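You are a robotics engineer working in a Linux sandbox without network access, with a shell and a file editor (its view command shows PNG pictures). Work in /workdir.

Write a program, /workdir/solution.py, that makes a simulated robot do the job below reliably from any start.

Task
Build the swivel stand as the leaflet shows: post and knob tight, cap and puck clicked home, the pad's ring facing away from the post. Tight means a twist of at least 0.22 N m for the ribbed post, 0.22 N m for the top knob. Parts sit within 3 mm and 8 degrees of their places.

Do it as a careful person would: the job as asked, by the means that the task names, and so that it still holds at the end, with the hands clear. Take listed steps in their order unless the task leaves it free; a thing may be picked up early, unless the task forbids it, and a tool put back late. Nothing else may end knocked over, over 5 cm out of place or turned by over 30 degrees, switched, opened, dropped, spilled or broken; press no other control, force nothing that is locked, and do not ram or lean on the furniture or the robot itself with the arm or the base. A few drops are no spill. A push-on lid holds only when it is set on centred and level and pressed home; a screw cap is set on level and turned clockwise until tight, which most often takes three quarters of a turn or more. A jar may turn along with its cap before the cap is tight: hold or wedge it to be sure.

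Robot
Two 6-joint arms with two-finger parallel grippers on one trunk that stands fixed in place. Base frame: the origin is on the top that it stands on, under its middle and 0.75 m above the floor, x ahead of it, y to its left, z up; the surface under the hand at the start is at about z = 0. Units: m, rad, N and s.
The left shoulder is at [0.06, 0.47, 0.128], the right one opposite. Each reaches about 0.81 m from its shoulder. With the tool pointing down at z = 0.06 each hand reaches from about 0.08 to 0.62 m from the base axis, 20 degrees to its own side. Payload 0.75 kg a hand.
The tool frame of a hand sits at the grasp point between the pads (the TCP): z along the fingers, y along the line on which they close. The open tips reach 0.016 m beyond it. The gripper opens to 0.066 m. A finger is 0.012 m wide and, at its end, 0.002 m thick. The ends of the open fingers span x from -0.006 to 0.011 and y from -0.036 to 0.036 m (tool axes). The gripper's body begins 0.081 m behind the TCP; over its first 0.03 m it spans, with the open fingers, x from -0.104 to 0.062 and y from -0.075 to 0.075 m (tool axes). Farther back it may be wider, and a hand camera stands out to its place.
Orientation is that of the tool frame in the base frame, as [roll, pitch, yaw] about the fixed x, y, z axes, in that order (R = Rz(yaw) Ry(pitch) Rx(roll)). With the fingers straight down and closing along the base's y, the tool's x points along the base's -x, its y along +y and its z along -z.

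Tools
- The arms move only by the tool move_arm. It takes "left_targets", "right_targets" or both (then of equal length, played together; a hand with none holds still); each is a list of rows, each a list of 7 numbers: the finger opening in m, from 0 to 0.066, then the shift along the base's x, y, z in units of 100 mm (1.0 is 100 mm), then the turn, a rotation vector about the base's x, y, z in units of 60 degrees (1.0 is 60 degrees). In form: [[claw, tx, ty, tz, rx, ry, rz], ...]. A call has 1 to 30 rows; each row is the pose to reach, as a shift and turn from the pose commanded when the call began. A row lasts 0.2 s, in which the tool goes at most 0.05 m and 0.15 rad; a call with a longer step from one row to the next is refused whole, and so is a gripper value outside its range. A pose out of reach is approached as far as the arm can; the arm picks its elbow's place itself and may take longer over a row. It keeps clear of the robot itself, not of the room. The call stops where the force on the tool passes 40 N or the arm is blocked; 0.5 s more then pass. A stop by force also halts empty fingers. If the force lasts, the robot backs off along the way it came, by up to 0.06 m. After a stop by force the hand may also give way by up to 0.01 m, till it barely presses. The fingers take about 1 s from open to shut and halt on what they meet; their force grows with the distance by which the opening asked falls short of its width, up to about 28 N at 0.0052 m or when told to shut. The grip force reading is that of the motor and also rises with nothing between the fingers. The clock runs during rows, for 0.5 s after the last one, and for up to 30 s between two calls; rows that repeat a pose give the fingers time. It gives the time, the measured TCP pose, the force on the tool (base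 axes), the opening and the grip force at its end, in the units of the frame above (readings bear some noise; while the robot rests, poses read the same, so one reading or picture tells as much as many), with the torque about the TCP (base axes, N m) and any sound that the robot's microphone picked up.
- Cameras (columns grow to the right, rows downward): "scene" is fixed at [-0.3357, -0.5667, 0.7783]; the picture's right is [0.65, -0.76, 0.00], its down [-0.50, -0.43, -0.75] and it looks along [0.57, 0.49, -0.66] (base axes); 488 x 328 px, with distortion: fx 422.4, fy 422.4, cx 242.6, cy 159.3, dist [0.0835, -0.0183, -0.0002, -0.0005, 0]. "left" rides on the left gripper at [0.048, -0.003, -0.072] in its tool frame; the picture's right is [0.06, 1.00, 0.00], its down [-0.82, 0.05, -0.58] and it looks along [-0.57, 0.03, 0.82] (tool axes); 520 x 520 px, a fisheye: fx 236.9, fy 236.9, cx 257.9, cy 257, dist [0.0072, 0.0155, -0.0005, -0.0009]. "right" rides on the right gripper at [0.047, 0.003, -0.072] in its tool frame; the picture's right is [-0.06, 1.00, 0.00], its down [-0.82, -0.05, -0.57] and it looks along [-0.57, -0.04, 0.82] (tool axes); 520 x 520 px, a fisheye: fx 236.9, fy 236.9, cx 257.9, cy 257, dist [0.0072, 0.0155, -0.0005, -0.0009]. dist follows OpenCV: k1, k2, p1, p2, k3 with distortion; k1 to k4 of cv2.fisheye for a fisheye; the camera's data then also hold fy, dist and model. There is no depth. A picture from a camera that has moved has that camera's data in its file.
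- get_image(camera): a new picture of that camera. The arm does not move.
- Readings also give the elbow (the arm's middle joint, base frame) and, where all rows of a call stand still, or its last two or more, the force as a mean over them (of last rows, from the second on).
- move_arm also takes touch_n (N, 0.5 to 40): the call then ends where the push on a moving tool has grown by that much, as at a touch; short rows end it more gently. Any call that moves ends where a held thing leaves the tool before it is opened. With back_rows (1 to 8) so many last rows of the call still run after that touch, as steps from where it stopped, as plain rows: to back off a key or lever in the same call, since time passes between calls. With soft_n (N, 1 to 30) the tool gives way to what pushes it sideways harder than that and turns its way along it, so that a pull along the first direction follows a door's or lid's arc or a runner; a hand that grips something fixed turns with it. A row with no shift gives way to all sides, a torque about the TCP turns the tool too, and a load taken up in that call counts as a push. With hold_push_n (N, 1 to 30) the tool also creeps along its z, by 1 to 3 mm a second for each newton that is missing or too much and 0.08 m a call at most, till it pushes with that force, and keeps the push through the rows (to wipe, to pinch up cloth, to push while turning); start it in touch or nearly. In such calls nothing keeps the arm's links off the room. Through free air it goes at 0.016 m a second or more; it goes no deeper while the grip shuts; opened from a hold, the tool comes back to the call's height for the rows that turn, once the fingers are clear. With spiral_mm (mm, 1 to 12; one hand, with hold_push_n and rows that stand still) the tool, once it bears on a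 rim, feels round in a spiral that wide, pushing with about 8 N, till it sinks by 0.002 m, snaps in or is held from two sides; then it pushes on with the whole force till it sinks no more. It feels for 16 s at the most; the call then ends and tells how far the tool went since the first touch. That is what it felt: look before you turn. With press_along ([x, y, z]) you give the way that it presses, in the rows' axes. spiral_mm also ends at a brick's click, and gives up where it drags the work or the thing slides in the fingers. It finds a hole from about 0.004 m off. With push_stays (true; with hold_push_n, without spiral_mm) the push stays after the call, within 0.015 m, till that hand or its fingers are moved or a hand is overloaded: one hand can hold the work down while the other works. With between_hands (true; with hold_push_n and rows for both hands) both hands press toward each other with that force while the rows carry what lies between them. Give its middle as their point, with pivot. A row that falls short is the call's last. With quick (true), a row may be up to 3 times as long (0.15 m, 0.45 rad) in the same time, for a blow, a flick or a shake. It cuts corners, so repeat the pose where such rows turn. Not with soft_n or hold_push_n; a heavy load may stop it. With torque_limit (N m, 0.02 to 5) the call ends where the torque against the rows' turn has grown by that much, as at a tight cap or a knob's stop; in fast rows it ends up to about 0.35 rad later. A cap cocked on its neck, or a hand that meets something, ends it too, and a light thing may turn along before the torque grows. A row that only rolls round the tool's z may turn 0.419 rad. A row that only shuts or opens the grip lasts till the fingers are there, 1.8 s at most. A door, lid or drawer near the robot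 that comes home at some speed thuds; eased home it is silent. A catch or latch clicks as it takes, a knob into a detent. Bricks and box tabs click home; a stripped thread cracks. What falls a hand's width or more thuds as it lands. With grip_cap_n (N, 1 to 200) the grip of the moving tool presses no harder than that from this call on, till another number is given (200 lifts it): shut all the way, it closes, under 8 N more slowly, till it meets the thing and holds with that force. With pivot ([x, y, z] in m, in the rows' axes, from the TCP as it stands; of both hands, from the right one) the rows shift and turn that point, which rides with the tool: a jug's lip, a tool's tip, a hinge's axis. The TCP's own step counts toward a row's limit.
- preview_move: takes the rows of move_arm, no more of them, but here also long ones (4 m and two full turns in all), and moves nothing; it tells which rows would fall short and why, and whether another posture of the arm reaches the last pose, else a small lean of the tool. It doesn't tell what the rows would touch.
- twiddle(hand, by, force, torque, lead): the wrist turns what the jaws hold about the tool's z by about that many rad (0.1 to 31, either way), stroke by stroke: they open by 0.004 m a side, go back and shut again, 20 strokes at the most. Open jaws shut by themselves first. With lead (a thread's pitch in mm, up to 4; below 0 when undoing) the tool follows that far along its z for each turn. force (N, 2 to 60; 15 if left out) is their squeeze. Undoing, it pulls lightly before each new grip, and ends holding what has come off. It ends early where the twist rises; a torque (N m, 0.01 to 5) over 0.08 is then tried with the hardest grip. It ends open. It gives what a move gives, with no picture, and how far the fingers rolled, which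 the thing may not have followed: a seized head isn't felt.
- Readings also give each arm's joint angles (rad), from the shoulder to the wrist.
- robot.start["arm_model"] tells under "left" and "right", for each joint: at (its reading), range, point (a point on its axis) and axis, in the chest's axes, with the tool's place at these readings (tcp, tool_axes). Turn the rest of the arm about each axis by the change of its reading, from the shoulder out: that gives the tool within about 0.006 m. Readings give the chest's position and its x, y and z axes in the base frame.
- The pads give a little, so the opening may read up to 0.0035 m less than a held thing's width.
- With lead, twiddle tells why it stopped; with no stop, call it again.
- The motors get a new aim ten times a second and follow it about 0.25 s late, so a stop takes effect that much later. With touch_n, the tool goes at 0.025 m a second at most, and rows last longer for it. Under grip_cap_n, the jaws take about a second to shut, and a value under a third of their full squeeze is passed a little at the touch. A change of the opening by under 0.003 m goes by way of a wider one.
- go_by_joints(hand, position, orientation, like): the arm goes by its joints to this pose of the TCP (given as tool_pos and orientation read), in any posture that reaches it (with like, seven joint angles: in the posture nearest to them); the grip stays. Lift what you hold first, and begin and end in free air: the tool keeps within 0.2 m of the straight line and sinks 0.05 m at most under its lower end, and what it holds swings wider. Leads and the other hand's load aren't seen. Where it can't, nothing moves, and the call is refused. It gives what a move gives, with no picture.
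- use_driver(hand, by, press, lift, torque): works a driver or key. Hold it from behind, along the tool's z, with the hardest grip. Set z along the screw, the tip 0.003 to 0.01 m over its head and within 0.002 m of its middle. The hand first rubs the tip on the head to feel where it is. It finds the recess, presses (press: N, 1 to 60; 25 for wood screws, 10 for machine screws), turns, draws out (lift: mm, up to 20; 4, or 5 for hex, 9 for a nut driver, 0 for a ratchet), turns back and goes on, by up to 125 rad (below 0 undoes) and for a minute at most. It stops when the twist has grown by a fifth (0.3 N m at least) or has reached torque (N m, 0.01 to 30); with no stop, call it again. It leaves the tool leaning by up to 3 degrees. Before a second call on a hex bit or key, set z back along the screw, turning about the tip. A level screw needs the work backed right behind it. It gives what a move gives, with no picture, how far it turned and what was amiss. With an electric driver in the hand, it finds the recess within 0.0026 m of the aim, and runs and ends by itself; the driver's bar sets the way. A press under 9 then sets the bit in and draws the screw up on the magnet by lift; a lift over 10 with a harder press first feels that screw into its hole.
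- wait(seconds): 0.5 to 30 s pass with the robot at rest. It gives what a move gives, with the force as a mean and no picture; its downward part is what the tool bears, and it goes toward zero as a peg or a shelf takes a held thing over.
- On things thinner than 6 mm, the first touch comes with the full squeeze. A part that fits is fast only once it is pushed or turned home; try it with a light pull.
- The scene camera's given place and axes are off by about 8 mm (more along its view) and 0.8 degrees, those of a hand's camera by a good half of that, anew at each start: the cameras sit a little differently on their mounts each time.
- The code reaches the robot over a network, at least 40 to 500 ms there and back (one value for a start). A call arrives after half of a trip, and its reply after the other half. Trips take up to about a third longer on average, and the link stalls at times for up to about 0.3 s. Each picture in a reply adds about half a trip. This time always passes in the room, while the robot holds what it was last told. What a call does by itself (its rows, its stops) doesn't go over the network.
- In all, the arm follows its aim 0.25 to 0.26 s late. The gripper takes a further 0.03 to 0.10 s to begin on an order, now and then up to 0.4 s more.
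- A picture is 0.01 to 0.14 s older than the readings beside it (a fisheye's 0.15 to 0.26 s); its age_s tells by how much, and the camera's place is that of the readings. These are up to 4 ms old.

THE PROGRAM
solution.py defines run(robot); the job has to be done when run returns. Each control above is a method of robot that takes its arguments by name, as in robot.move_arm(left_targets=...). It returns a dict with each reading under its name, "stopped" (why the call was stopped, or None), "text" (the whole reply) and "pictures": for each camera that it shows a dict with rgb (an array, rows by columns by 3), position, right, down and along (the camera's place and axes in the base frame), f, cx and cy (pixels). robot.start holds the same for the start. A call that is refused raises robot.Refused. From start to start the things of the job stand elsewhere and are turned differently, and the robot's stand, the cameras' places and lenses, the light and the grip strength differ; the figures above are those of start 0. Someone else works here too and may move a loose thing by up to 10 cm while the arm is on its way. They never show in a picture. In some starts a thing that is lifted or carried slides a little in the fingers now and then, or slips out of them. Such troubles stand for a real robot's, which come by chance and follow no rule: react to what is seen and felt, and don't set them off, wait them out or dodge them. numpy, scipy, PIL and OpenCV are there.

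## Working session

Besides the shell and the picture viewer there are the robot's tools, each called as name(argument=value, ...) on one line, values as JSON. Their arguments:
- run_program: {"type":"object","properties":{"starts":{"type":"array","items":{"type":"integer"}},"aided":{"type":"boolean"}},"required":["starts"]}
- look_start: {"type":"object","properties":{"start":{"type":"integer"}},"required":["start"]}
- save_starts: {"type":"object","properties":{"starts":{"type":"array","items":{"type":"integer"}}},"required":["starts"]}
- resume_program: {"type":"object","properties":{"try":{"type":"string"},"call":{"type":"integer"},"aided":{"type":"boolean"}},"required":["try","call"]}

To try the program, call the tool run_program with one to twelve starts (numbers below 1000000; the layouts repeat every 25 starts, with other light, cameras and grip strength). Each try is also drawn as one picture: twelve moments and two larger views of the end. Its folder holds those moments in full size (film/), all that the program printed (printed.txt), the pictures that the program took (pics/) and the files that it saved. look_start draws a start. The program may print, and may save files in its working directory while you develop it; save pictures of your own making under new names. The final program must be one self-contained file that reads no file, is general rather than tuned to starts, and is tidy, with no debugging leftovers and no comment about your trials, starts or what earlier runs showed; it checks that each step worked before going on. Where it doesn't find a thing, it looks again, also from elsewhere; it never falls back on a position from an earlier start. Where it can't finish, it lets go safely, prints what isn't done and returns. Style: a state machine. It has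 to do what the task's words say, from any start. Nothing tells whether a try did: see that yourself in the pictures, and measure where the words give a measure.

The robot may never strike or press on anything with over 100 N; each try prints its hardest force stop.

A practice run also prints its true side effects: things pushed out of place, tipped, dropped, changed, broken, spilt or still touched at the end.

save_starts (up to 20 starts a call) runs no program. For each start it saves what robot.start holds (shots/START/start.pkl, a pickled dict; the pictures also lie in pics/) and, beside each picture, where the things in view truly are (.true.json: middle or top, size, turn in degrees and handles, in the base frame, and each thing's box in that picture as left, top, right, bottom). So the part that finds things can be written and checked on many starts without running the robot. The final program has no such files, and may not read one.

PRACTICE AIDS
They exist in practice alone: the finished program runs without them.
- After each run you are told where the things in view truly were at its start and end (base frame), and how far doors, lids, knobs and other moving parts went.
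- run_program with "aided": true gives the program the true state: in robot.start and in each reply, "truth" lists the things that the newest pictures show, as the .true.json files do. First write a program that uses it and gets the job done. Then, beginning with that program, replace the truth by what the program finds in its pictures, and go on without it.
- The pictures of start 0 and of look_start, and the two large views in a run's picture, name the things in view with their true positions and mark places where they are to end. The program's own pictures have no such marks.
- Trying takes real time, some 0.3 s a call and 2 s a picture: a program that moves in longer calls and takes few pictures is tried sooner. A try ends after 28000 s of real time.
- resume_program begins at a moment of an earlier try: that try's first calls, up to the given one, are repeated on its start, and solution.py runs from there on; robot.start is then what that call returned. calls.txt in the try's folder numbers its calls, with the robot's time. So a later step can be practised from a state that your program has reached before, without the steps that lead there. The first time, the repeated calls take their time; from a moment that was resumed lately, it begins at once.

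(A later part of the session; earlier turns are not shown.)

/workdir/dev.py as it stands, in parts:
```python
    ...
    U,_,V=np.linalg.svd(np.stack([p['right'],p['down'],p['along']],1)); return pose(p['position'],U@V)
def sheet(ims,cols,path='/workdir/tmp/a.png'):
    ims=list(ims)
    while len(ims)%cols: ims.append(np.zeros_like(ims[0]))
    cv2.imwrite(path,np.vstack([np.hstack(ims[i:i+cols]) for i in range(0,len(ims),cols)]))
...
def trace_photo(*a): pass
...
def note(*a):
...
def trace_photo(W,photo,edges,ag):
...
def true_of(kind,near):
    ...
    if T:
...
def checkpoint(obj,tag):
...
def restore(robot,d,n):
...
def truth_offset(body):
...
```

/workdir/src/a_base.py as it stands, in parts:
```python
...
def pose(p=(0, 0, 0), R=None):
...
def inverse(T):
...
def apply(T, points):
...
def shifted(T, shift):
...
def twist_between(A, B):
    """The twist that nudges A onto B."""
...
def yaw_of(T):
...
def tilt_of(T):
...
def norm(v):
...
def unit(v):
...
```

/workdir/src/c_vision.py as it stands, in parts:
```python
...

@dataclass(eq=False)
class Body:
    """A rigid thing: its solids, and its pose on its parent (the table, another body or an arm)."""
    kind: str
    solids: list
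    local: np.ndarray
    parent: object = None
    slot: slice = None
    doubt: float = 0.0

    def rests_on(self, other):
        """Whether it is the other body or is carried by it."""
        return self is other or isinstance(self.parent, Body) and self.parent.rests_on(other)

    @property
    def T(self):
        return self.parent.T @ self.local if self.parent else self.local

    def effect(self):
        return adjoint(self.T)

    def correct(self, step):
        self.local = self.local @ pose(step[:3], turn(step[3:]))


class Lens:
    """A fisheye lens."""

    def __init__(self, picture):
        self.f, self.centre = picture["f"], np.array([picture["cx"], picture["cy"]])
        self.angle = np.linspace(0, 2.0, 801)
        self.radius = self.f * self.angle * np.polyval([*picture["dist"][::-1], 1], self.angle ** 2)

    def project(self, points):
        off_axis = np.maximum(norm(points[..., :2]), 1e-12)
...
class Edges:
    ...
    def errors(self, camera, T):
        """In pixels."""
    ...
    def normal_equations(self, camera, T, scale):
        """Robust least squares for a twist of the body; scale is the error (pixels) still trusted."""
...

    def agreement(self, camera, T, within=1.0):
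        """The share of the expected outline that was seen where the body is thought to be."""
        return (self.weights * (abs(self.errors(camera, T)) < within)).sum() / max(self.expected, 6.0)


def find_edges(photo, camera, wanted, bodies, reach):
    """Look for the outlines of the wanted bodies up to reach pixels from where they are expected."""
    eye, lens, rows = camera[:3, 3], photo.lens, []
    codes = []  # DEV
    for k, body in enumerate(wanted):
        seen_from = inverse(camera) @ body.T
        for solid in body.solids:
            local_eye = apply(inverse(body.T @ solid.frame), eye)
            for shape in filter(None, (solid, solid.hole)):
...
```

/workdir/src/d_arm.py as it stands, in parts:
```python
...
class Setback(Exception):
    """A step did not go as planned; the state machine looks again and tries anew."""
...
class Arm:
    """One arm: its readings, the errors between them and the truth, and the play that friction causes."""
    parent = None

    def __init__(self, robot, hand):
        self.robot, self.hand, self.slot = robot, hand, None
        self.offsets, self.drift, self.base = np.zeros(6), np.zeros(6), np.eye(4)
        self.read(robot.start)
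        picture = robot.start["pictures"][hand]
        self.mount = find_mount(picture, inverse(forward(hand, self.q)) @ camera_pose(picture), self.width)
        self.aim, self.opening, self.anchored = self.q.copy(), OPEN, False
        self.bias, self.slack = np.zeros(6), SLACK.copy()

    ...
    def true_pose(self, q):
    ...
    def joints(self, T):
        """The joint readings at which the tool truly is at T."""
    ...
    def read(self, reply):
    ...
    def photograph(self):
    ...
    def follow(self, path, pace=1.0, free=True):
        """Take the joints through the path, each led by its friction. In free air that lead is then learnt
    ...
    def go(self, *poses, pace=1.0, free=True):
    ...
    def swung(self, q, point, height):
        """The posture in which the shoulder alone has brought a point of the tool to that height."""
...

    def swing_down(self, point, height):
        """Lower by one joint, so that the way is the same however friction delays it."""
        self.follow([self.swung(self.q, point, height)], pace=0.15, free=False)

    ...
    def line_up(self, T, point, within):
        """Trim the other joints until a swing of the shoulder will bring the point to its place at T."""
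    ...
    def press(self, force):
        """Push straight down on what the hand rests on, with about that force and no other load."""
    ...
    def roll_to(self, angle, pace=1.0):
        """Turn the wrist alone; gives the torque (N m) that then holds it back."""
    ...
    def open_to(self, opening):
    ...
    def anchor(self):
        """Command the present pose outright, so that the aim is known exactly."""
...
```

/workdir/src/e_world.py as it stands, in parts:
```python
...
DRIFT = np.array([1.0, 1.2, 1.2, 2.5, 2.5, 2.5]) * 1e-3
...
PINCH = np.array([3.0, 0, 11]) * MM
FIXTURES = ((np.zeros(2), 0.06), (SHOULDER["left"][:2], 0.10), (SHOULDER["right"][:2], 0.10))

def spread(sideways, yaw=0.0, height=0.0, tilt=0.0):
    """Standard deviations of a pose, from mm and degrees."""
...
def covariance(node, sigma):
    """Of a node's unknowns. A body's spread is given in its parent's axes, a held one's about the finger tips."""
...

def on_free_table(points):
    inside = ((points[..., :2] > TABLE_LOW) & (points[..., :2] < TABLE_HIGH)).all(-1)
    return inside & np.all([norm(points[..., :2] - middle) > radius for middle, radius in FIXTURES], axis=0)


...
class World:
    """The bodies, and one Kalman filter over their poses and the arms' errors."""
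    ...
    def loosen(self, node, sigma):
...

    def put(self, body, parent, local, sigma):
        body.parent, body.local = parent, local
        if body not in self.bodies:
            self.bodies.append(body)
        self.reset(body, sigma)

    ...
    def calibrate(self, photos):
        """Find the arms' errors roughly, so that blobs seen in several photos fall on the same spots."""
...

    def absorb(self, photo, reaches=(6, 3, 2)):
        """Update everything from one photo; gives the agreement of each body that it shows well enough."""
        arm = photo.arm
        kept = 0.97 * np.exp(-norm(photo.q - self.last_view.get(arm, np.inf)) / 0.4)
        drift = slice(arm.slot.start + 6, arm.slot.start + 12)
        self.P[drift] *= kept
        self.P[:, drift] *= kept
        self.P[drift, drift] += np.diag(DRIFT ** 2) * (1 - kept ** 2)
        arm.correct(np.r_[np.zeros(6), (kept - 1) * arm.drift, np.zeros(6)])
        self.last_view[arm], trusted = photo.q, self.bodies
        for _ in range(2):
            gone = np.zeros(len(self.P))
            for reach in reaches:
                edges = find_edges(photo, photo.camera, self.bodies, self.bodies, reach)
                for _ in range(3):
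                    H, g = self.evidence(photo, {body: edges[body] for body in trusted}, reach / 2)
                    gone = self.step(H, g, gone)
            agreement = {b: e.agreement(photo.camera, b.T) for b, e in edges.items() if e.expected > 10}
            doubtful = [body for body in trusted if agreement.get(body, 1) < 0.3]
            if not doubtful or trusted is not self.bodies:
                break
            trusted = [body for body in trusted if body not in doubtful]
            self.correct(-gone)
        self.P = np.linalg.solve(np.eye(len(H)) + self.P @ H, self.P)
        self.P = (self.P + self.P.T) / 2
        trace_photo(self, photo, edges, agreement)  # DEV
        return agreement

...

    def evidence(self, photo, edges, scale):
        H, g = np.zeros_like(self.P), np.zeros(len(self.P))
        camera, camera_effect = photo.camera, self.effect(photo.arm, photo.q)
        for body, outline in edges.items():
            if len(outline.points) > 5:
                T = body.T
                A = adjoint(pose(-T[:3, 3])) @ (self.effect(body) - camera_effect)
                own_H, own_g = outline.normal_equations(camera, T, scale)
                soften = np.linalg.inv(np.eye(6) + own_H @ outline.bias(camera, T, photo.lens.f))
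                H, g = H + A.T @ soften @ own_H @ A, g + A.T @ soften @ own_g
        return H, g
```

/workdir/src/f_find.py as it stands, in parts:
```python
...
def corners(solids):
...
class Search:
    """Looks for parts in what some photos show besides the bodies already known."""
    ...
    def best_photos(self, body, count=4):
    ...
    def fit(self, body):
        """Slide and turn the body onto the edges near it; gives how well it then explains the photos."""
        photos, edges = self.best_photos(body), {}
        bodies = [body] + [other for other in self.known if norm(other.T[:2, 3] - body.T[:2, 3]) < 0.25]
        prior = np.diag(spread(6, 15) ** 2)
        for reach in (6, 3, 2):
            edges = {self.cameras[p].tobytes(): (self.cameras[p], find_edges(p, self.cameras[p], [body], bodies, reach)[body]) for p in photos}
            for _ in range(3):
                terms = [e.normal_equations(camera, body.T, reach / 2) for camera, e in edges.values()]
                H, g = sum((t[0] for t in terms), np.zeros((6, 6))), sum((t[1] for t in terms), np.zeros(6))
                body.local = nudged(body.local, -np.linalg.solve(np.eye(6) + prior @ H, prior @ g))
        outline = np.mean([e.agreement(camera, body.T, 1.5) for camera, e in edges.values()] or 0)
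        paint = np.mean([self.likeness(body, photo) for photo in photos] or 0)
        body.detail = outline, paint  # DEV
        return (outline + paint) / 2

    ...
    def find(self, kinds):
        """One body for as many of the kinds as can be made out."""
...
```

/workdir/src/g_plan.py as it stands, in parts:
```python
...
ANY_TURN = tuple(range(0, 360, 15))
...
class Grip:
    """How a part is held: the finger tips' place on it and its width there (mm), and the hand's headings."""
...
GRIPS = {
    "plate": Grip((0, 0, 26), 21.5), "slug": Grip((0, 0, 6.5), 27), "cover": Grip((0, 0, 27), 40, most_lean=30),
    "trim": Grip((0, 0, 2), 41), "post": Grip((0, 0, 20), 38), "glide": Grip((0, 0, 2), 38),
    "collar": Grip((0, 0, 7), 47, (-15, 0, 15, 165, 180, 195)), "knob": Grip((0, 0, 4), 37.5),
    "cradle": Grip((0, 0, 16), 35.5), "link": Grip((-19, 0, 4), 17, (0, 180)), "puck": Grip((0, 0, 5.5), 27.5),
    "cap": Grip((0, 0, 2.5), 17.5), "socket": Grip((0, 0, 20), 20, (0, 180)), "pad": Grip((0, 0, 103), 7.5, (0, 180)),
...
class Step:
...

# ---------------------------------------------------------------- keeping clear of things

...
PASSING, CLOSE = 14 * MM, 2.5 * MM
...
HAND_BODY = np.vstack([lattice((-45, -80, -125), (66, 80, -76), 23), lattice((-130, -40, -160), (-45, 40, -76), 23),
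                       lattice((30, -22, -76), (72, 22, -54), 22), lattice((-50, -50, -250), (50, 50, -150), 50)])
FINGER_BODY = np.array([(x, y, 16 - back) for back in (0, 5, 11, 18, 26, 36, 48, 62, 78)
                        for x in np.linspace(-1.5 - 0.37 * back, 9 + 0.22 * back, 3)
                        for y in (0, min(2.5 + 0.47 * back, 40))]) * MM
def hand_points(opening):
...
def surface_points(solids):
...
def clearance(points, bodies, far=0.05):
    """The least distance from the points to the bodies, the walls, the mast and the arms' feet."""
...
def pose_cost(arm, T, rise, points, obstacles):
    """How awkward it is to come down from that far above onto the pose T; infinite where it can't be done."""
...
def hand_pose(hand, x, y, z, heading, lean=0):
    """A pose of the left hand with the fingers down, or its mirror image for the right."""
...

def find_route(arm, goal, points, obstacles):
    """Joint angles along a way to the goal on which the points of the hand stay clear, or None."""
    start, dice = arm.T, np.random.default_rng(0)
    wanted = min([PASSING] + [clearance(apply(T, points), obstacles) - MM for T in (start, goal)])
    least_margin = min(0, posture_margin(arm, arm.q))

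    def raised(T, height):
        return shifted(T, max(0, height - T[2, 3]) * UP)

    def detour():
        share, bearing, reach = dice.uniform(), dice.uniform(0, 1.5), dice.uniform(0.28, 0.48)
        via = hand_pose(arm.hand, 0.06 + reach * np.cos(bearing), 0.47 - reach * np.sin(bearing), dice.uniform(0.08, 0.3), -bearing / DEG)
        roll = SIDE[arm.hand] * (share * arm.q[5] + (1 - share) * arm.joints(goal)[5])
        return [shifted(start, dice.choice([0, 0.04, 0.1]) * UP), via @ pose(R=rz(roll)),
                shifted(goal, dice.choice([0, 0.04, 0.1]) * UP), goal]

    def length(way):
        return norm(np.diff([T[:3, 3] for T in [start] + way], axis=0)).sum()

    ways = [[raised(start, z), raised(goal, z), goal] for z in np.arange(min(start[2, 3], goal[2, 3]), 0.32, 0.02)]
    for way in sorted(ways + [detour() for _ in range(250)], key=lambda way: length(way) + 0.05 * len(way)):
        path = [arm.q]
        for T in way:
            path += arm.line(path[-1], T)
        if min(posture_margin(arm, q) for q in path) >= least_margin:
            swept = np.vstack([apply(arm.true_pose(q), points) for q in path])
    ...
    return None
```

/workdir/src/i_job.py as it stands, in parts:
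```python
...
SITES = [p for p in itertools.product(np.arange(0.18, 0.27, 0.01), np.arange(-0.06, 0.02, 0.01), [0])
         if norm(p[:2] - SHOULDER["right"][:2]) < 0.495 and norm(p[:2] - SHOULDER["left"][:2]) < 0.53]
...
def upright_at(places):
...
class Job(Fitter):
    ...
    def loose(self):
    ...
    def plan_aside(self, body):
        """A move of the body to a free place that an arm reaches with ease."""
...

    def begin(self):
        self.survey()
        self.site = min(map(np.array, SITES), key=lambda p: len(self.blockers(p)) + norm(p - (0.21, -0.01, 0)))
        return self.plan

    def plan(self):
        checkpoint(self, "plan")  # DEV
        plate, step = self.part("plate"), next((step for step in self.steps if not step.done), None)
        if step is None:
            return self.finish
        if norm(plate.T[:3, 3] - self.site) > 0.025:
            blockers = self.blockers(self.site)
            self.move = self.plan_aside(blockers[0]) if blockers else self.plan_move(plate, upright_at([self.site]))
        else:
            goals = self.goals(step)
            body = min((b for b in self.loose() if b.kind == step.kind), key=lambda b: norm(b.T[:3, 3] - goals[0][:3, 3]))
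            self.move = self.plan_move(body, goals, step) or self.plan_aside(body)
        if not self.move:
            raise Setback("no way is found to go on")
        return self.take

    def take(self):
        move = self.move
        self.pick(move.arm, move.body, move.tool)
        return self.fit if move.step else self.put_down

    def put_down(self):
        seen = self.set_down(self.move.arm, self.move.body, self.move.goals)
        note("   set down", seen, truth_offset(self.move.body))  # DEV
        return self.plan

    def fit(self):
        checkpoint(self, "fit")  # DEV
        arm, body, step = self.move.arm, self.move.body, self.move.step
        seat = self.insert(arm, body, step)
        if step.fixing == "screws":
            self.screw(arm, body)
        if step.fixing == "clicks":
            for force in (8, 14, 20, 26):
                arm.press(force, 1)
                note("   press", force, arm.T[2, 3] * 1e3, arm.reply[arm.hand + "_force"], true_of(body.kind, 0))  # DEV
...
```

```bash
cd /workdir && python3 - <<'E'
import re
def sub(path, old, new, count=1):
    s=open(path).read(); assert old in s,(path,old); open(path,'w').write(s.replace(old,new,count))
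def between(path, a, b, new):
    s=open(path).read(); i=s.index(a); j=s.index(b,i) if b else len(s); open(path,'w').write(s[:i]+new+s[j:])
open('tmp/ed.py','w').write('''def sub(path, old, new, count=1):
    path='/workdir/src/'+path if '/' not in path else path
    s=open(path).read(); assert old in s,(path,old); open(path,'w').write(s.replace(old,new,count))
def between(path, a, b, new):
    path='/workdir/src/'+path if '/' not in path else path
    s=open(path).read(); i=s.index(a); j=s.index(b,i) if b else len(s); open(path,'w').write(s[:i]+new+s[j:])
''')

sub('src/c_vision.py','    doubt: float = 0.0\n','    missed: bool = False\n')
between('src/c_vision.py','    def agreement(self, camera, T, within=1.0):','def find_edges','''
def agreement(edges, bodies, camera, within=1.0, least=10.0):
    """The share of the bodies' outline that was seen where it is expected; nan if too little is in view."""
    matched = sum(edges[body].weights @ (abs(edges[body].errors(camera, body.T)) < within) for body in bodies)
    expected = sum(edges[body].expected for body in bodies)
    return matched / max(expected, 6.0) if expected >= least else np.nan


''')
sub('src/f_find.py','''            edges = {self.cameras[p].tobytes(): (self.cameras[p], find_edges(p, self.cameras[p], [body], bodies, reach)[body]) for p in photos}
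            for _ in range(3):
                terms = [e.normal_equations(camera, body.T, reach / 2) for camera, e in edges.values()]''','''            edges = [(self.cameras[p], find_edges(p, self.cameras[p], [body], bodies, reach)) for p in photos]
            for _ in range(3):
                terms = [e[body].normal_equations(camera, body.T, reach / 2) for camera, e in edges]''')
sub('src/f_find.py','photos, edges = self.best_photos(body), {}','photos, edges = self.best_photos(body), []')
sub('src/f_find.py','np.mean([e.agreement(camera, body.T, 1.5) for camera, e in edges.values()] or 0)','np.mean([agreement(e, [body], camera, 1.5, 0) for camera, e in edges] or 0)')

between('src/e_world.py','    def absorb(self','    def evidence','''    def wander(self, photo):
        """The part of an arm's error that hangs on its posture is forgotten as the arm moves on."""
        arm = photo.arm
        kept = 0.97 * np.exp(-norm(photo.q - self.last_view.get(arm, np.inf)) / 0.4)
        drift = slice(arm.slot.start + 6, arm.slot.start + 12)
        self.P[drift] *= kept
        self.P[:, drift] *= kept
        self.P[drift, drift] += np.diag(DRIFT ** 2) * (1 - kept ** 2)
        arm.correct(np.r_[np.zeros(6), (kept - 1) * arm.drift, np.zeros(6)])
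        self.last_view[arm] = photo.q

    def align(self, photo, trusted):
        """Move everything onto the trusted bodies' edges; gives the way gone, its weight and the edges."""
        gone = np.zeros(len(self.P))
        for reach in (8, 4, 2):
            edges = find_edges(photo, photo.camera, self.bodies, self.bodies, reach)
            for _ in range(3):
                H, g = self.evidence(photo, {body: edges[body] for body in trusted}, reach / 2)
                gone = self.step(H, g, gone)
        return gone, H, edges

    def absorb(self, photo):
        """Update everything from one photo; gives the agreement of each body together with what it carries."""
        self.wander(photo)
        gone, H, edges = self.align(photo, self.bodies)
        suspects = [b for b in self.bodies if strayed(b) and agreement(edges, self.group(b), photo.camera) < 0.58]
        if suspects:
            self.correct(-gone)
            gone = self.align(photo, self.without(suspects))[0]
            absent = [body for body in suspects if self.refit(photo, body) < 0.3]
            self.correct(-gone)
            gone, H, edges = self.align(photo, self.without(absent))
        self.P = np.linalg.solve(np.eye(len(H)) + self.P @ H, self.P)
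        self.P = (self.P + self.P.T) / 2
        seen = {body: agreement(edges, self.group(body), photo.camera) for body in self.bodies}
        for body in self.bodies:
            if not body.parent and (seen[body] > SEEN or agreement(edges, self.group(body), photo.camera, 1, 20) < 0.25):
                body.missed = seen[body] < SEEN
        trace_photo(self, photo, edges, seen)  # DEV
        return seen

    def refit(self, photo, body):
        """Fit a body and what it carries to one photo from each pose to which it may have strayed, and move it
        if one of them does clearly better than its present one. Gives the best agreement."""
        group, camera, present, fits = self.group(body), photo.camera, body.local, []
        near = [other for other in self.bodies if norm(other.T[:2, 3] - body.T[:2, 3]) < 0.15 or other in group]
        starts, sigma = strayed(body)
        for start in [present] + starts:
            body.local = start
            prior = self.P[body.slot, body.slot] if start is present else covariance(body, sigma)
            gone = np.zeros(6)
            for reach in (10, 5, 2):
                edges = find_edges(photo, camera, group, near, reach)
                for _ in range(2):
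                    H, g = self.evidence(photo, edges, reach / 2)
                    step = -np.linalg.solve(np.eye(6) + prior @ H[body.slot, body.slot], prior @ g[body.slot] + gone)
                    body.correct(step)
                    gone += step
            fits.append((agreement(edges, group, camera, least=0), body.local))
        score, best = max(fits, key=lambda fit: fit[0])
        body.local = present
        if score < max(SEEN, fits[0][0]) + 0.12:
            return fits[0][0]
        note("      refit", body.kind, fits[0][0], score, twist_between(present, best) * 1e3)  # DEV
        self.put(body, body.parent, best, sigma / 2)
        return score

''')
sub('src/e_world.py','''def on_free_table''','''def strayed(body):
    """Poses on its parent to which a body may have moved a short way, and the spread about each."""
    if isinstance(body.parent, Arm):
        slips = [(0, 0, a) for a in (0, 10, -10, 20, -20)] + [(4, 0, 0), (-4, 0, 0), (0, 4, 0), (0, -4, 0)]
        moves = [pose(PINCH + np.array([x, 0, z]) * MM, ry(a * DEG)) @ pose(-PINCH) for x, z, a in slips]
        return [move @ body.local for move in moves], 4 * SLIP
    if not body.parent:
        shifts = itertools.product((-8 * MM, 0, 8 * MM), (-8 * MM, 0, 8 * MM), [0])
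        return [shifted(body.local, shift) for shift in shifts], spread(5, 8)
    if body.kind == "collar":
        return [body.local @ pose(R=rz(a * DEG)) for a in range(0, 360, 10)], spread(0.7, 6, 1, 1)
    return None


def on_free_table''')
sub('src/e_world.py','''FIXTURES =''','''# How a part may have moved in the fingers between two looks, in the tool's axes.
SLIP = np.array([0.6 * MM, 0.15 * MM, 0.6 * MM, 0.3 * DEG, 1.5 * DEG, 0.3 * DEG])
SEEN = 0.4
FIXTURES =''')
sub('src/e_world.py','''    def put(self''','''    def without(self, bodies):
        return [other for other in self.bodies if not any(other.rests_on(body) for body in bodies)]

    def put(self''')

# plan
sub('src/g_plan.py','Grip((0, 0, 7), 47, (-15, 0, 15, 165, 180, 195))','Grip((0, 0, 6), 47, (5, 95, 185, 275))')
between('src/g_plan.py','@dataclass(eq=False)\nclass Step','# ---------------------------------------------------------------- keeping clear','''@dataclass(eq=False)
class Step:
    """A part goes onto its carrier from above. Sizes in mm: its seat there, and the heights above the seat
    at which it has to find its way onto a pin or into a hole."""
    name: str
    kind: str
    carrier: str
    seat: tuple
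    entries: tuple
    turns: tuple = ANY_TURN
    fixing: str = "rests"
    body: Body = None
    done: bool = False
    setbacks: int = 0


def leaflet_steps():
    return [Step(f"slug {k + 1}", "slug", "plate", (*at, 8), (4.5,)) for k, at in enumerate(POCKETS)] + [
        Step("cover", "cover", "plate", (0, 0, 5), (55, 24)),
        Step("trim ring", "trim", "plate", (0, 0, 39), (21, 6.5)),
        Step("post", "post", "plate", (0, 0, 47), (13,), fixing="screws"),
        Step("lower glide ring", "glide", "post", (0, 0, 40), (46, 32)),
        Step("collar", "collar", "post", (0, 0, 48), (38, 24)),
        Step("upper glide ring", "glide", "post", (0, 0, 65), (21, 7)),
        Step("knob", "knob", "post", (0, 0, 73), (13,), fixing="screws"),
        Step("cradle", "cradle", "collar", (*ROUND_PIN, 9), (13,)),
        Step("link", "link", "collar", (*SQUARE_PIN, 9), (25, 15), turns=(0,)),
        Step("puck", "puck", "cradle", (0, 0, 21.5), (4,), fixing="clicks"),
        Step("cap", "cap", "collar", (*SQUARE_PIN, 25), (8,), fixing="clicks"),
        Step("socket", "socket", "link", (*LINK_PIN, 15.5), (12,), turns=(0, 180)),
        Step("pad", "pad", "socket", (0, 0, 14), (22,), turns=(0,))]


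''')
sub('src/g_plan.py','def find_route(arm, goal, points, obstacles):\n    """Joint angles along a way to the goal on which the points of the hand stay clear, or None."""',
 'def find_route(arm, goal, points, obstacles, floor):\n    """Joint angles along a way to the goal on which the points of the hand stay clear, or None. Ways that\n    cross the table above the height floor are preferred."""')
between('src/g_plan.py','    def length(way):','        path = [arm.q]','''    def length(way):
        places = np.array([T[:3, 3] for T in [start] + way])
        legs, too_low = np.diff(places, axis=0), np.minimum(places[1:, 2], places[:-1, 2]) < floor + hang
        return norm(legs).sum() + 0.05 * len(way) + (too_low & (norm(legs[:, :2]) > 0.03)).any()

    hang = start[2, 3] - apply(start, points)[:, 2].min()
    ways = [[raised(start, z), raised(goal, z), goal] for z in np.arange(min(start[2, 3], goal[2, 3]), 0.32, 0.02)]
    for way in sorted(ways + [detour() for _ in range(250)], key=length):
''')
sub('src/d_arm.py','''    parent = None
''','''    parent, anchored, hover = None, False, 0.0
''')
sub('src/d_arm.py','self.aim, self.opening, self.anchored = self.q.copy(), OPEN, False','self.aim, self.opening = self.q.copy(), OPEN')
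E
cat > src/h_task.py <<'E'


# ---------------------------------------------------------------- handling parts

PARK = (0.33, 0.47, 0.24, 0)
VIEWS = ((0.20, 0.10, 0.21, -80), (0.31, 0.04, 0.2, -50), (0.42, 0.13, 0.21, 0, 8), (0.45, 0.28, 0.21, -60),
         (0.47, 0.42, 0.21, 10, 8), (0.30, 0.42, 0.21, 60), (0.33, 0.22, 0.22, 0), (0.19, 0.19, 0.2, -50, -8))
HOVER, CRUISE = 15 * MM, 0.1
TIGHT = 0.33
HAND_SOLIDS = [box((98, 80), 0, -160, -76, DARK, at=(-32, 0)), box((30, 45), 0, -76, -20, DARK)]


@dataclass
class Move:
    """A part, the arm and grip (the tool's pose on it) that take it, and the poses where it may end."""
    body: Body
    arm: Arm
    tool: np.ndarray
    goals: list
    step: Step = None
    seat: np.ndarray = None


def top_of(body):
    return apply(body.T, corners(body.solids))[:, 2].max()


class Fitter:
    """What the two hands can do with the parts."""

    def __init__(self, robot):
        self.arms = [Arm(robot, hand) for hand in HANDS]
        self.world = World(self.arms)

    def part(self, kind):
        return next((body for body in self.world.bodies if body.kind == kind), None)

    def held(self, arm):
        return next((body for body in self.world.bodies if body.parent is arm), None)

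    def others(self, body):
        return self.world.without([body])

    def mate(self, arm):
        return self.arms[arm is self.arms[0]]

    def look(self, arm):
        return self.world.absorb(arm.photograph())

    def travel(self, arm, goal, opening=None):
        if not arm.anchored:
            arm.anchor()
        load, points, floor = self.held(arm), hand_points(max(arm.width, opening or 0)), CRUISE
        if load:
            points = np.vstack([points, apply(load.local, surface_points(load.solids))])
            floor = max([top_of(body) + PASSING for body in self.world.bodies if body.missed], default=0)
        obstacles = self.others(load) + [Body("hand", HAND_SOLIDS, self.mate(arm).T)]
        path = find_route(arm, goal, points, obstacles, floor)
        if path is None:
            raise Setback(f"the {arm.hand} arm finds no free way")
        arm.opening, arm.hover = arm.opening if opening is None else opening, 0.0
        arm.follow(path)
        arm.hover = goal[2, 3]

    def withdraw(self, arm):
        """Rise straight to the height at which the hand arrived."""
        arm.go(shifted(arm.T, max(arm.hover - arm.T[2, 3], HOVER) * UP), pace=0.5)

    def park(self, arm):
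        home = hand_pose(arm.hand, *PARK)
        if norm(arm.T[:3, 3] - home[:3, 3]) > 0.04:
            self.travel(arm, home)

    def goals(self, step):
        seat = self.part(step.carrier).T @ pose(np.array(step.seat) * MM)
        if step.kind == "collar":
            away = seat[:3, 3] - SHOULDER["right"]
            return [seat @ pose(R=rz(np.arctan2(away[1], away[0]) - yaw_of(seat) - a * DEG)) for a in (90, 75)]
        return [seat @ pose(R=rz(a * DEG)) for a in step.turns]

    def plan_move(self, body, goals, step=None):
        """The best arm and grip for taking the body to one of the goals, or None."""
        grip, obstacles, plans = GRIPS[body.kind], self.others(body), []
        screw, rise = bool(step) and step.fixing == "screws", HOVER + (step.entries[0] * MM if step else 0)
        wide, narrow = hand_points(min(OPEN, (grip.width + 20) * MM)), hand_points((grip.width + 8) * MM)
        for lean in (0,) if screw else (0, 10, -10, 20, -20, 30, -30, 40, -40):
            if abs(lean) > grip.most_lean or plans and min(plan[0] for plan in plans) < 0.06 * abs(lean) + 0.3:
                break
            for arm in self.arms:
                costs = {}
                for heading in grip.headings:
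                    tool = grip.tool(heading, lean, screw)
                    cost = pose_cost(arm, body.T @ tool, 0.04, wide, obstacles) + 0.06 * abs(lean)
                    for goal in goals if np.isfinite(cost) else ():
                        key = ((goal @ tool).round(3) + 0.0).tobytes()
                        if key not in costs:
                            costs[key] = pose_cost(arm, shifted(goal @ tool, 3 * MM * UP), rise, narrow, obstacles)
                        plans.append((cost + costs[key], arm, tool))
        best = min(plans, key=lambda plan: plan[0], default=(np.inf,))
        return Move(body, *best[1:], goals, step) if np.isfinite(best[0]) else None

    def holds(self, arm, body):
        return abs(arm.width - GRIPS[body.kind].width * MM) < 4.5 * MM

    def pick(self, arm, body, tool):
        grip, world = GRIPS[body.kind], self.world
        self.park(self.mate(arm))
        rise = top_of(body) - apply(body.T, np.array(grip.tips) * MM)[2] + HOVER
        self.travel(arm, shifted(body.T @ tool, rise * UP), min(OPEN, (grip.width + 20) * MM))
        world.loosen(body, spread(2, 2))
        if not self.look(arm)[body] > SEEN:
            body.missed = True
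            raise Setback(f"the {body.kind} is not where it was")
        arm.approach(body.T @ tool, PINCH, 6 * MM)
        arm.line_up(body.T @ tool, PINCH, 1.2 * MM)
        arm.swing_down(PINCH, apply(body.T @ tool, PINCH)[2])
        arm.open_to(0)
        local, wanted, tips = inverse(arm.T) @ body.T, inverse(tool), np.array(grip.tips) * MM
        note("pick", body.kind, arm.hand, "lean", tilt_of(tool) / DEG, "width", arm.width, "off", twist_between(inverse(tool), local) * 1e3)  # DEV
        if not self.holds(arm, body):
            raise Setback(f"the fingers missed the {body.kind}")
        world.put(body, arm, shifted(wanted, (apply(local, tips) - apply(wanted, tips)) * [1, 0, 1]), spread(1, 2, 0.7, 1.5))
        self.withdraw(arm)
        seen = self.look(arm)
        note("   in hand", seen.get(body), twist_between(wanted, body.local) * 1e3)  # DEV

    def best_goal(self, arm, body, goals, rise):
        points, obstacles = hand_points(arm.width + 8 * MM), self.others(body)
        costs = [pose_cost(arm, shifted(goal @ inverse(body.local), 5 * MM * UP), rise - 5 * MM, points, obstacles) for goal in goals]
        if not np.isfinite(min(costs)):
            raise Setback(f"the {body.kind} can't be brought to its place as it is held")
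        return goals[np.argmin(costs)]

    def release(self, arm, body, parent, local):
        arm.press(0)
        arm.open_to(arm.width + 12 * MM)
        self.world.put(body, parent, local, spread(0.7, 2, 1, 1) if parent else spread(2, 3))
        arm.hover = arm.T[2, 3] + top_of(body) + HOVER - apply(arm.T, FINGER_BODY)[:, 2].min()
        self.withdraw(arm)
        return self.look(arm)[body]

    def set_down(self, arm, body, goals):
        goal = self.best_goal(arm, body, goals, HOVER)
        self.travel(arm, shifted(goal @ inverse(body.local), 0.02 * UP))
        self.world.loosen(body, 2 * SLIP)
        self.look(arm)
        arm.go(shifted(goal @ inverse(body.local), -2.5 * MM * UP), pace=0.25, free=False)
        return self.release(arm, body, None, pose(body.T[:3, 3] * [1, 1, 0], rz(yaw_of(body.T))))

    def watch(self, arm, place):
        """Bring a hand's camera to where it sees the place from the side."""
        towards = unit((place - SHOULDER[arm.hand]) * [1, 1, 0])
        R = rz(np.arctan2(towards[1], towards[0])) @ ry(-25 * DEG) @ DOWN
        self.travel(arm, pose(place - 0.135 * towards + 0.015 * UP, R), OPEN)

    def insert(self, arm, body, step):
        carrier, world, plate = self.part(step.carrier), self.world, self.part("plate")
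        clear = step.entries[0] * MM + HOVER
        seat = inverse(carrier.T) @ self.best_goal(arm, body, self.goals(step), clear)
        cameras = [arm, self.mate(arm)] if step.kind == "pad" else [arm]

        def tool(height):
            return shifted(carrier.T @ seat @ inverse(body.local), height * UP)

        def offset():
            return (body.T - carrier.T @ seat)[:3, 3]

        def look(scale):
            world.loosen(plate, spread(0.5, 0.5))
            if self.part("collar").rests_on(plate):
                world.loosen(self.part("collar"), spread(0, 1.5))
            world.loosen(body, scale * SLIP)
            for camera in cameras:
                seen = self.look(camera)
                note("      look", camera.hand, seen[body], seen[plate], offset() * 1e3, truth_offset(body))  # DEV
                if plate.missed:
                    raise Setback("the stand is not where it was")

        def find_entry(entry, within):
            arm.approach(tool(entry), body.local[:3, 3], min(7 * MM, offset()[2] - entry))
            for attempt in range(8):
                foot, level = body.local[:3, 3], (carrier.T @ seat)[2, 3] + entry
                if not attempt and within < MM:
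                    arm.line_up(tool(entry), foot, 3 * within)
                    look(0.5)
                arm.line_up(tool(entry), foot, within)
                before = offset()  # DEV
                arm.swing_down(foot, level - 6 * MM)
                note("   peck", before * 1e3, offset() * 1e3, "entry", entry * 1e3, "F", arm.reply[arm.hand + "_force"])  # DEV
                look(0.5)
                if offset()[2] < entry - 2 * MM:
                    return
            raise Setback(f"the {step.name} does not go on")

        self.travel(arm, tool(clear))
        for camera in cameras[1:]:
            self.watch(camera, body.T[:3, 3])
        look(2.5)
        for entry in step.entries:
            find_entry(entry * MM, (0.4 if entry == step.entries[-1] else 1.2) * MM)
        if step.entries[-1] > 5:
            arm.go(tool(-4 * MM), pace=0.2, free=False)
            note("   down", offset() * 1e3, "F", arm.reply[arm.hand + "_force"])  # DEV
        return seat

    def free_rolls(self, arm, body):
        """The least and the most that the wrist can roll to where it is."""
        points, obstacles, ends = np.vstack([HAND_BODY]), self.others(body), []
        for way in (-1, 1):
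            angle = arm.roll
            while way * angle < 2.6 and clearance(apply(arm.T @ pose(R=rz(angle + way * 0.1 - arm.roll)), points), obstacles) > 0.01:
                angle += way * 0.1
            ends.append(angle)
        return ends

    def screw(self, arm, body):
        """Turn the part clockwise, stroke by stroke and under a light push, until it resists."""
        first, last = self.free_rolls(arm, body)
        width, turned, running = arm.width, 0.0, [0.1]
        while turned < 32:
            arm.press(9)
            while arm.roll < last - 0.01:
                step = min(0.75, last - arm.roll)
                torque, turned = arm.roll_to(arm.roll + step), turned + step
                note("      roll", turned, torque, arm.T[:3, 3] * 1e3, arm.reply[arm.hand + "_force"], true_of(body.kind, 0), true_of("plate", 0)[2], true_of("collar", 0)[2])  # DEV
                if torque > np.median(running) + 0.15:
                    torques = [arm.roll_to(arm.roll + 0.06) for _ in range(3)]
                    note("      twist", torques, true_of(body.kind, 0), true_of("plate", 0)[2])  # DEV
                    if np.mean(torques) > np.median(running) + TIGHT:
                        return
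                running.append(torque)
            arm.press(0)
            arm.open_to(width + 12 * MM)
            arm.roll_to(first)
            arm.open_to(0)
        raise Setback(f"the {body.kind} does not come tight")
E
python3 - <<'E'
import sys; sys.path.insert(0,'/workdir/tmp')
from ed import *
sub('d_arm.py','''    def swing_down''','''    def approach(self, T, point, height):
        """Go straight to that height above T, on the arc along which the shoulder swings down to it."""
        self.go(self.true_pose(self.swung(self.joints(T), point, apply(T, point)[2] + height)), pace=0.4)

    def swing_down''')
between('i_job.py','    def begin(self):',None,'''    def begin(self):
        world, photos = self.world, []
        self.park(self.arms[1])
        for arm in self.arms:
            for view in VIEWS:
                self.travel(arm, hand_pose(arm.hand, *view))
                photos.append(arm.photograph())
            self.park(arm)
        world.calibrate(photos)
        small = ["slug"] * 4 + ["trim", "glide", "glide", "puck", "cap", "knob"]
        for stages in ([small + ["plate", "cover"]], [["leaflet", "pad in holder"], ["plate", "cover", "collar", "link"], small + ["post", "cradle", "socket"]]):
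            world.bodies = []
            for kinds in stages:
                for body in Search(world.bodies, photos).find(kinds):
                    world.put(body, None, body.T, spread(4, 4))
            for photo in photos:
                world.absorb(photo)
        holder = self.part("pad in holder")
        holder.kind, holder.solids = "holder", SHAPES["holder"]
        world.put(Body("pad", SHAPES["pad"], None), holder, pose(7 * MM * UP), spread(1, 1, 0.3, 1))
        self.site = min(map(np.array, SITES), key=lambda p: len(self.blockers(p)) + norm(p - (0.21, -0.01, 0)))
        return self.plan

    def plan(self):
        checkpoint(self, "plan")  # DEV
        note("missed", [b.kind for b in self.world.bodies if b.missed])  # DEV
        plate, step = self.part("plate"), next((step for step in self.steps if not step.done), None)
        if step is None:
            return self.finish
        if norm(plate.T[:3, 3] - self.site) > 0.025 and not self.part("cover").parent:
            blockers = self.blockers(self.site)
            self.move = self.plan_aside(blockers[0]) if blockers else self.plan_move(plate, upright_at([self.site]))
        else:
            goals = self.goals(step)
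            body = min((b for b in self.loose() if b.kind == step.kind), key=lambda b: norm(b.T[:3, 3] - goals[0][:3, 3]))
            self.move = self.plan_move(body, goals, step) or self.plan_aside(body)
        if not self.move:
            raise Setback("no way is found to go on")
        return self.take

    def take(self):
        move = self.move
        self.pick(move.arm, move.body, move.tool)
        return self.fit if move.step else self.put_down

    def put_down(self):
        seen = self.set_down(self.move.arm, self.move.body, self.move.goals)
        note("   set down", seen, truth_offset(self.move.body))  # DEV
        return self.plan

    def fit(self):
        checkpoint(self, "fit")  # DEV
        move = self.move
        move.seat = self.insert(move.arm, move.body, move.step)
        return {"rests": self.let_go, "screws": self.tighten, "clicks": self.click}[move.step.fixing]

    def tighten(self):
        body, plate = self.move.body, self.part("plate")
        self.screw(self.move.arm, body)
        self.world.put(plate, None, pose(body.T[:3, 3] * [1, 1, 0], plate.T[:3, :3]), spread(3, 1))
        return self.let_go

    def click(self):
        checkpoint(self, "click")  # DEV
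        arm, body = self.move.arm, self.move.body
        for force in (8, 14, 20):
            arm.press(force)
            note("   press", force, arm.T[2, 3] * 1e3, arm.reply[arm.hand + "_force"], true_of(body.kind, 0))  # DEV
        return self.let_go

    def let_go(self):
        arm, body, step, seat = self.move.arm, self.move.body, self.move.step, self.move.seat
        seen = self.release(arm, body, self.part(step.carrier), seat)
        note("   seen", seen, twist_between(seat, body.local) * 1e3, true_of(body.kind, body.T[:3, 3]))  # DEV
        step.body, step.done = body, True
        return self.plan

    def finish(self):
        for arm in self.arms:
            self.park(arm)
''')
E
cat >> dev.py <<'E'
def resumed(robot,d,n):
    J=restore(robot,d,n)
    for old,new in zip(J.steps,leaflet_steps()):
        for k in ('seat','entries','turns','fixing','carrier'): setattr(old,k,getattr(new,k))
    for b in J.world.bodies: b.solids=SHAPES[b.kind]
    return J
E
cat > solution.py <<'E'
import sys; sys.path.insert(0,'/workdir')
from dev import *
def run(robot):
    J=resumed(robot,'014_start5',360); state=J.plan
    while state: state=state()
E
export OPENBLAS_NUM_THREADS=1; python3 -c "
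from dev import *"; python3 -m pyflakes --version
```

```text
python3.13: No module named pyflakes
```

resume_program(try="014_start5", call=360, aided=true)

```text
start 5: the program crashed; ended at 778 s after 156 calls; force stops 0; side effects: sw knob is still touched; picture: runs/016_start5/film.png
truly, at the start (base frame, m): round base plate middle [0.202, 0.157, 0.03], turned -74.0 degrees; steel slug middle [0.447, 0.262, 0.007], turned -30.0 degrees; steel slug middle [0.433, 0.162, 0.007], turned 156.0 degrees; steel slug middle [0.35, -0.136, 0.007], turned -99.0 degrees; steel slug middle [0.394, 0.298, 0.007], turned 3.0 degrees; base cover middle [0.243, 0.46, 0.017], turned -144.0 degrees; silver trim ring middle [0.296, -0.02, 0.004], turned -103.0 degrees; white glide ring middle [0.223, -0.097, 0.004], turned -125.0 degrees; white glide ring middle [0.423, 0.029, 0.004], turned 107.0 degrees; two armed collar middle [0.148, -0.261, 0.017], turned -80.0 degrees; pinned link middle [0.504, -0.349, 0.014], turned 113.0 degrees; pad socket middle [0.259, -0.164, 0.018], turned -98.0 degrees; ring marked pad middle [0.405, -0.343, 0.069], turned -90.0 degrees; watch cradle middle [0.297, -0.396, 0.013], turned -110.0 degrees; ribbed post middle [0.149, 0.296, 0.043], turned 114.0 degrees; top knob middle [0.428, -0.154, 0.01], turned -133.0 degrees
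truly, at the end (base frame, m): round base plate middle [0.179, -0.014, 0.03], turned -101.0 degrees; base cover middle [0.179, -0.014, 0.022], turned 131.0 degrees; silver trim ring middle [0.179, -0.015, 0.043], turned -143.0 degrees; white glide ring middle [0.179, -0.014, 0.117], turned 74.0 degrees; two armed collar middle [0.196, -0.015, 0.112], turned -15.0 degrees; pinned link middle [0.504, -0.349, 0.014], turned 113.0 degrees; pad socket middle [0.259, -0.164, 0.018], turned -98.0 degrees; ring marked pad middle [0.405, -0.343, 0.069], turned -90.0 degrees; watch cradle middle [0.297, -0.396, 0.013], turned -110.0 degrees; ribbed post middle [0.179, -0.014, 0.09], turned 69.0 degrees; top knob middle [0.18, -0.014, 0.131], turned 77.0 degrees; red pin cap middle [0.309, 0.113, 0.006], turned 44.0 degrees; white watch puck middle [0.441, -0.088, 0.006], turned -33.0 degrees; swivel stand leaflet middle [0.601, -0.001, 0.133], turned -96.0 degrees
Traceback (most recent call last):
  File "solution.py", line 5, in run
    while state: state=state()
                       ~~~~~^^
  File "/workdir/src/i_job.py", line 97, in tighten
    self.screw(self.move.arm, body)
    ~~~~~~~~~~^^^^^^^^^^^^^^^^^^^^^
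  File "/workdir/src/h_task.py", line 236, in screw
    raise Setback(f"the {body.kind} does not come tight")
dev.Setback: the knob does not come tight
```

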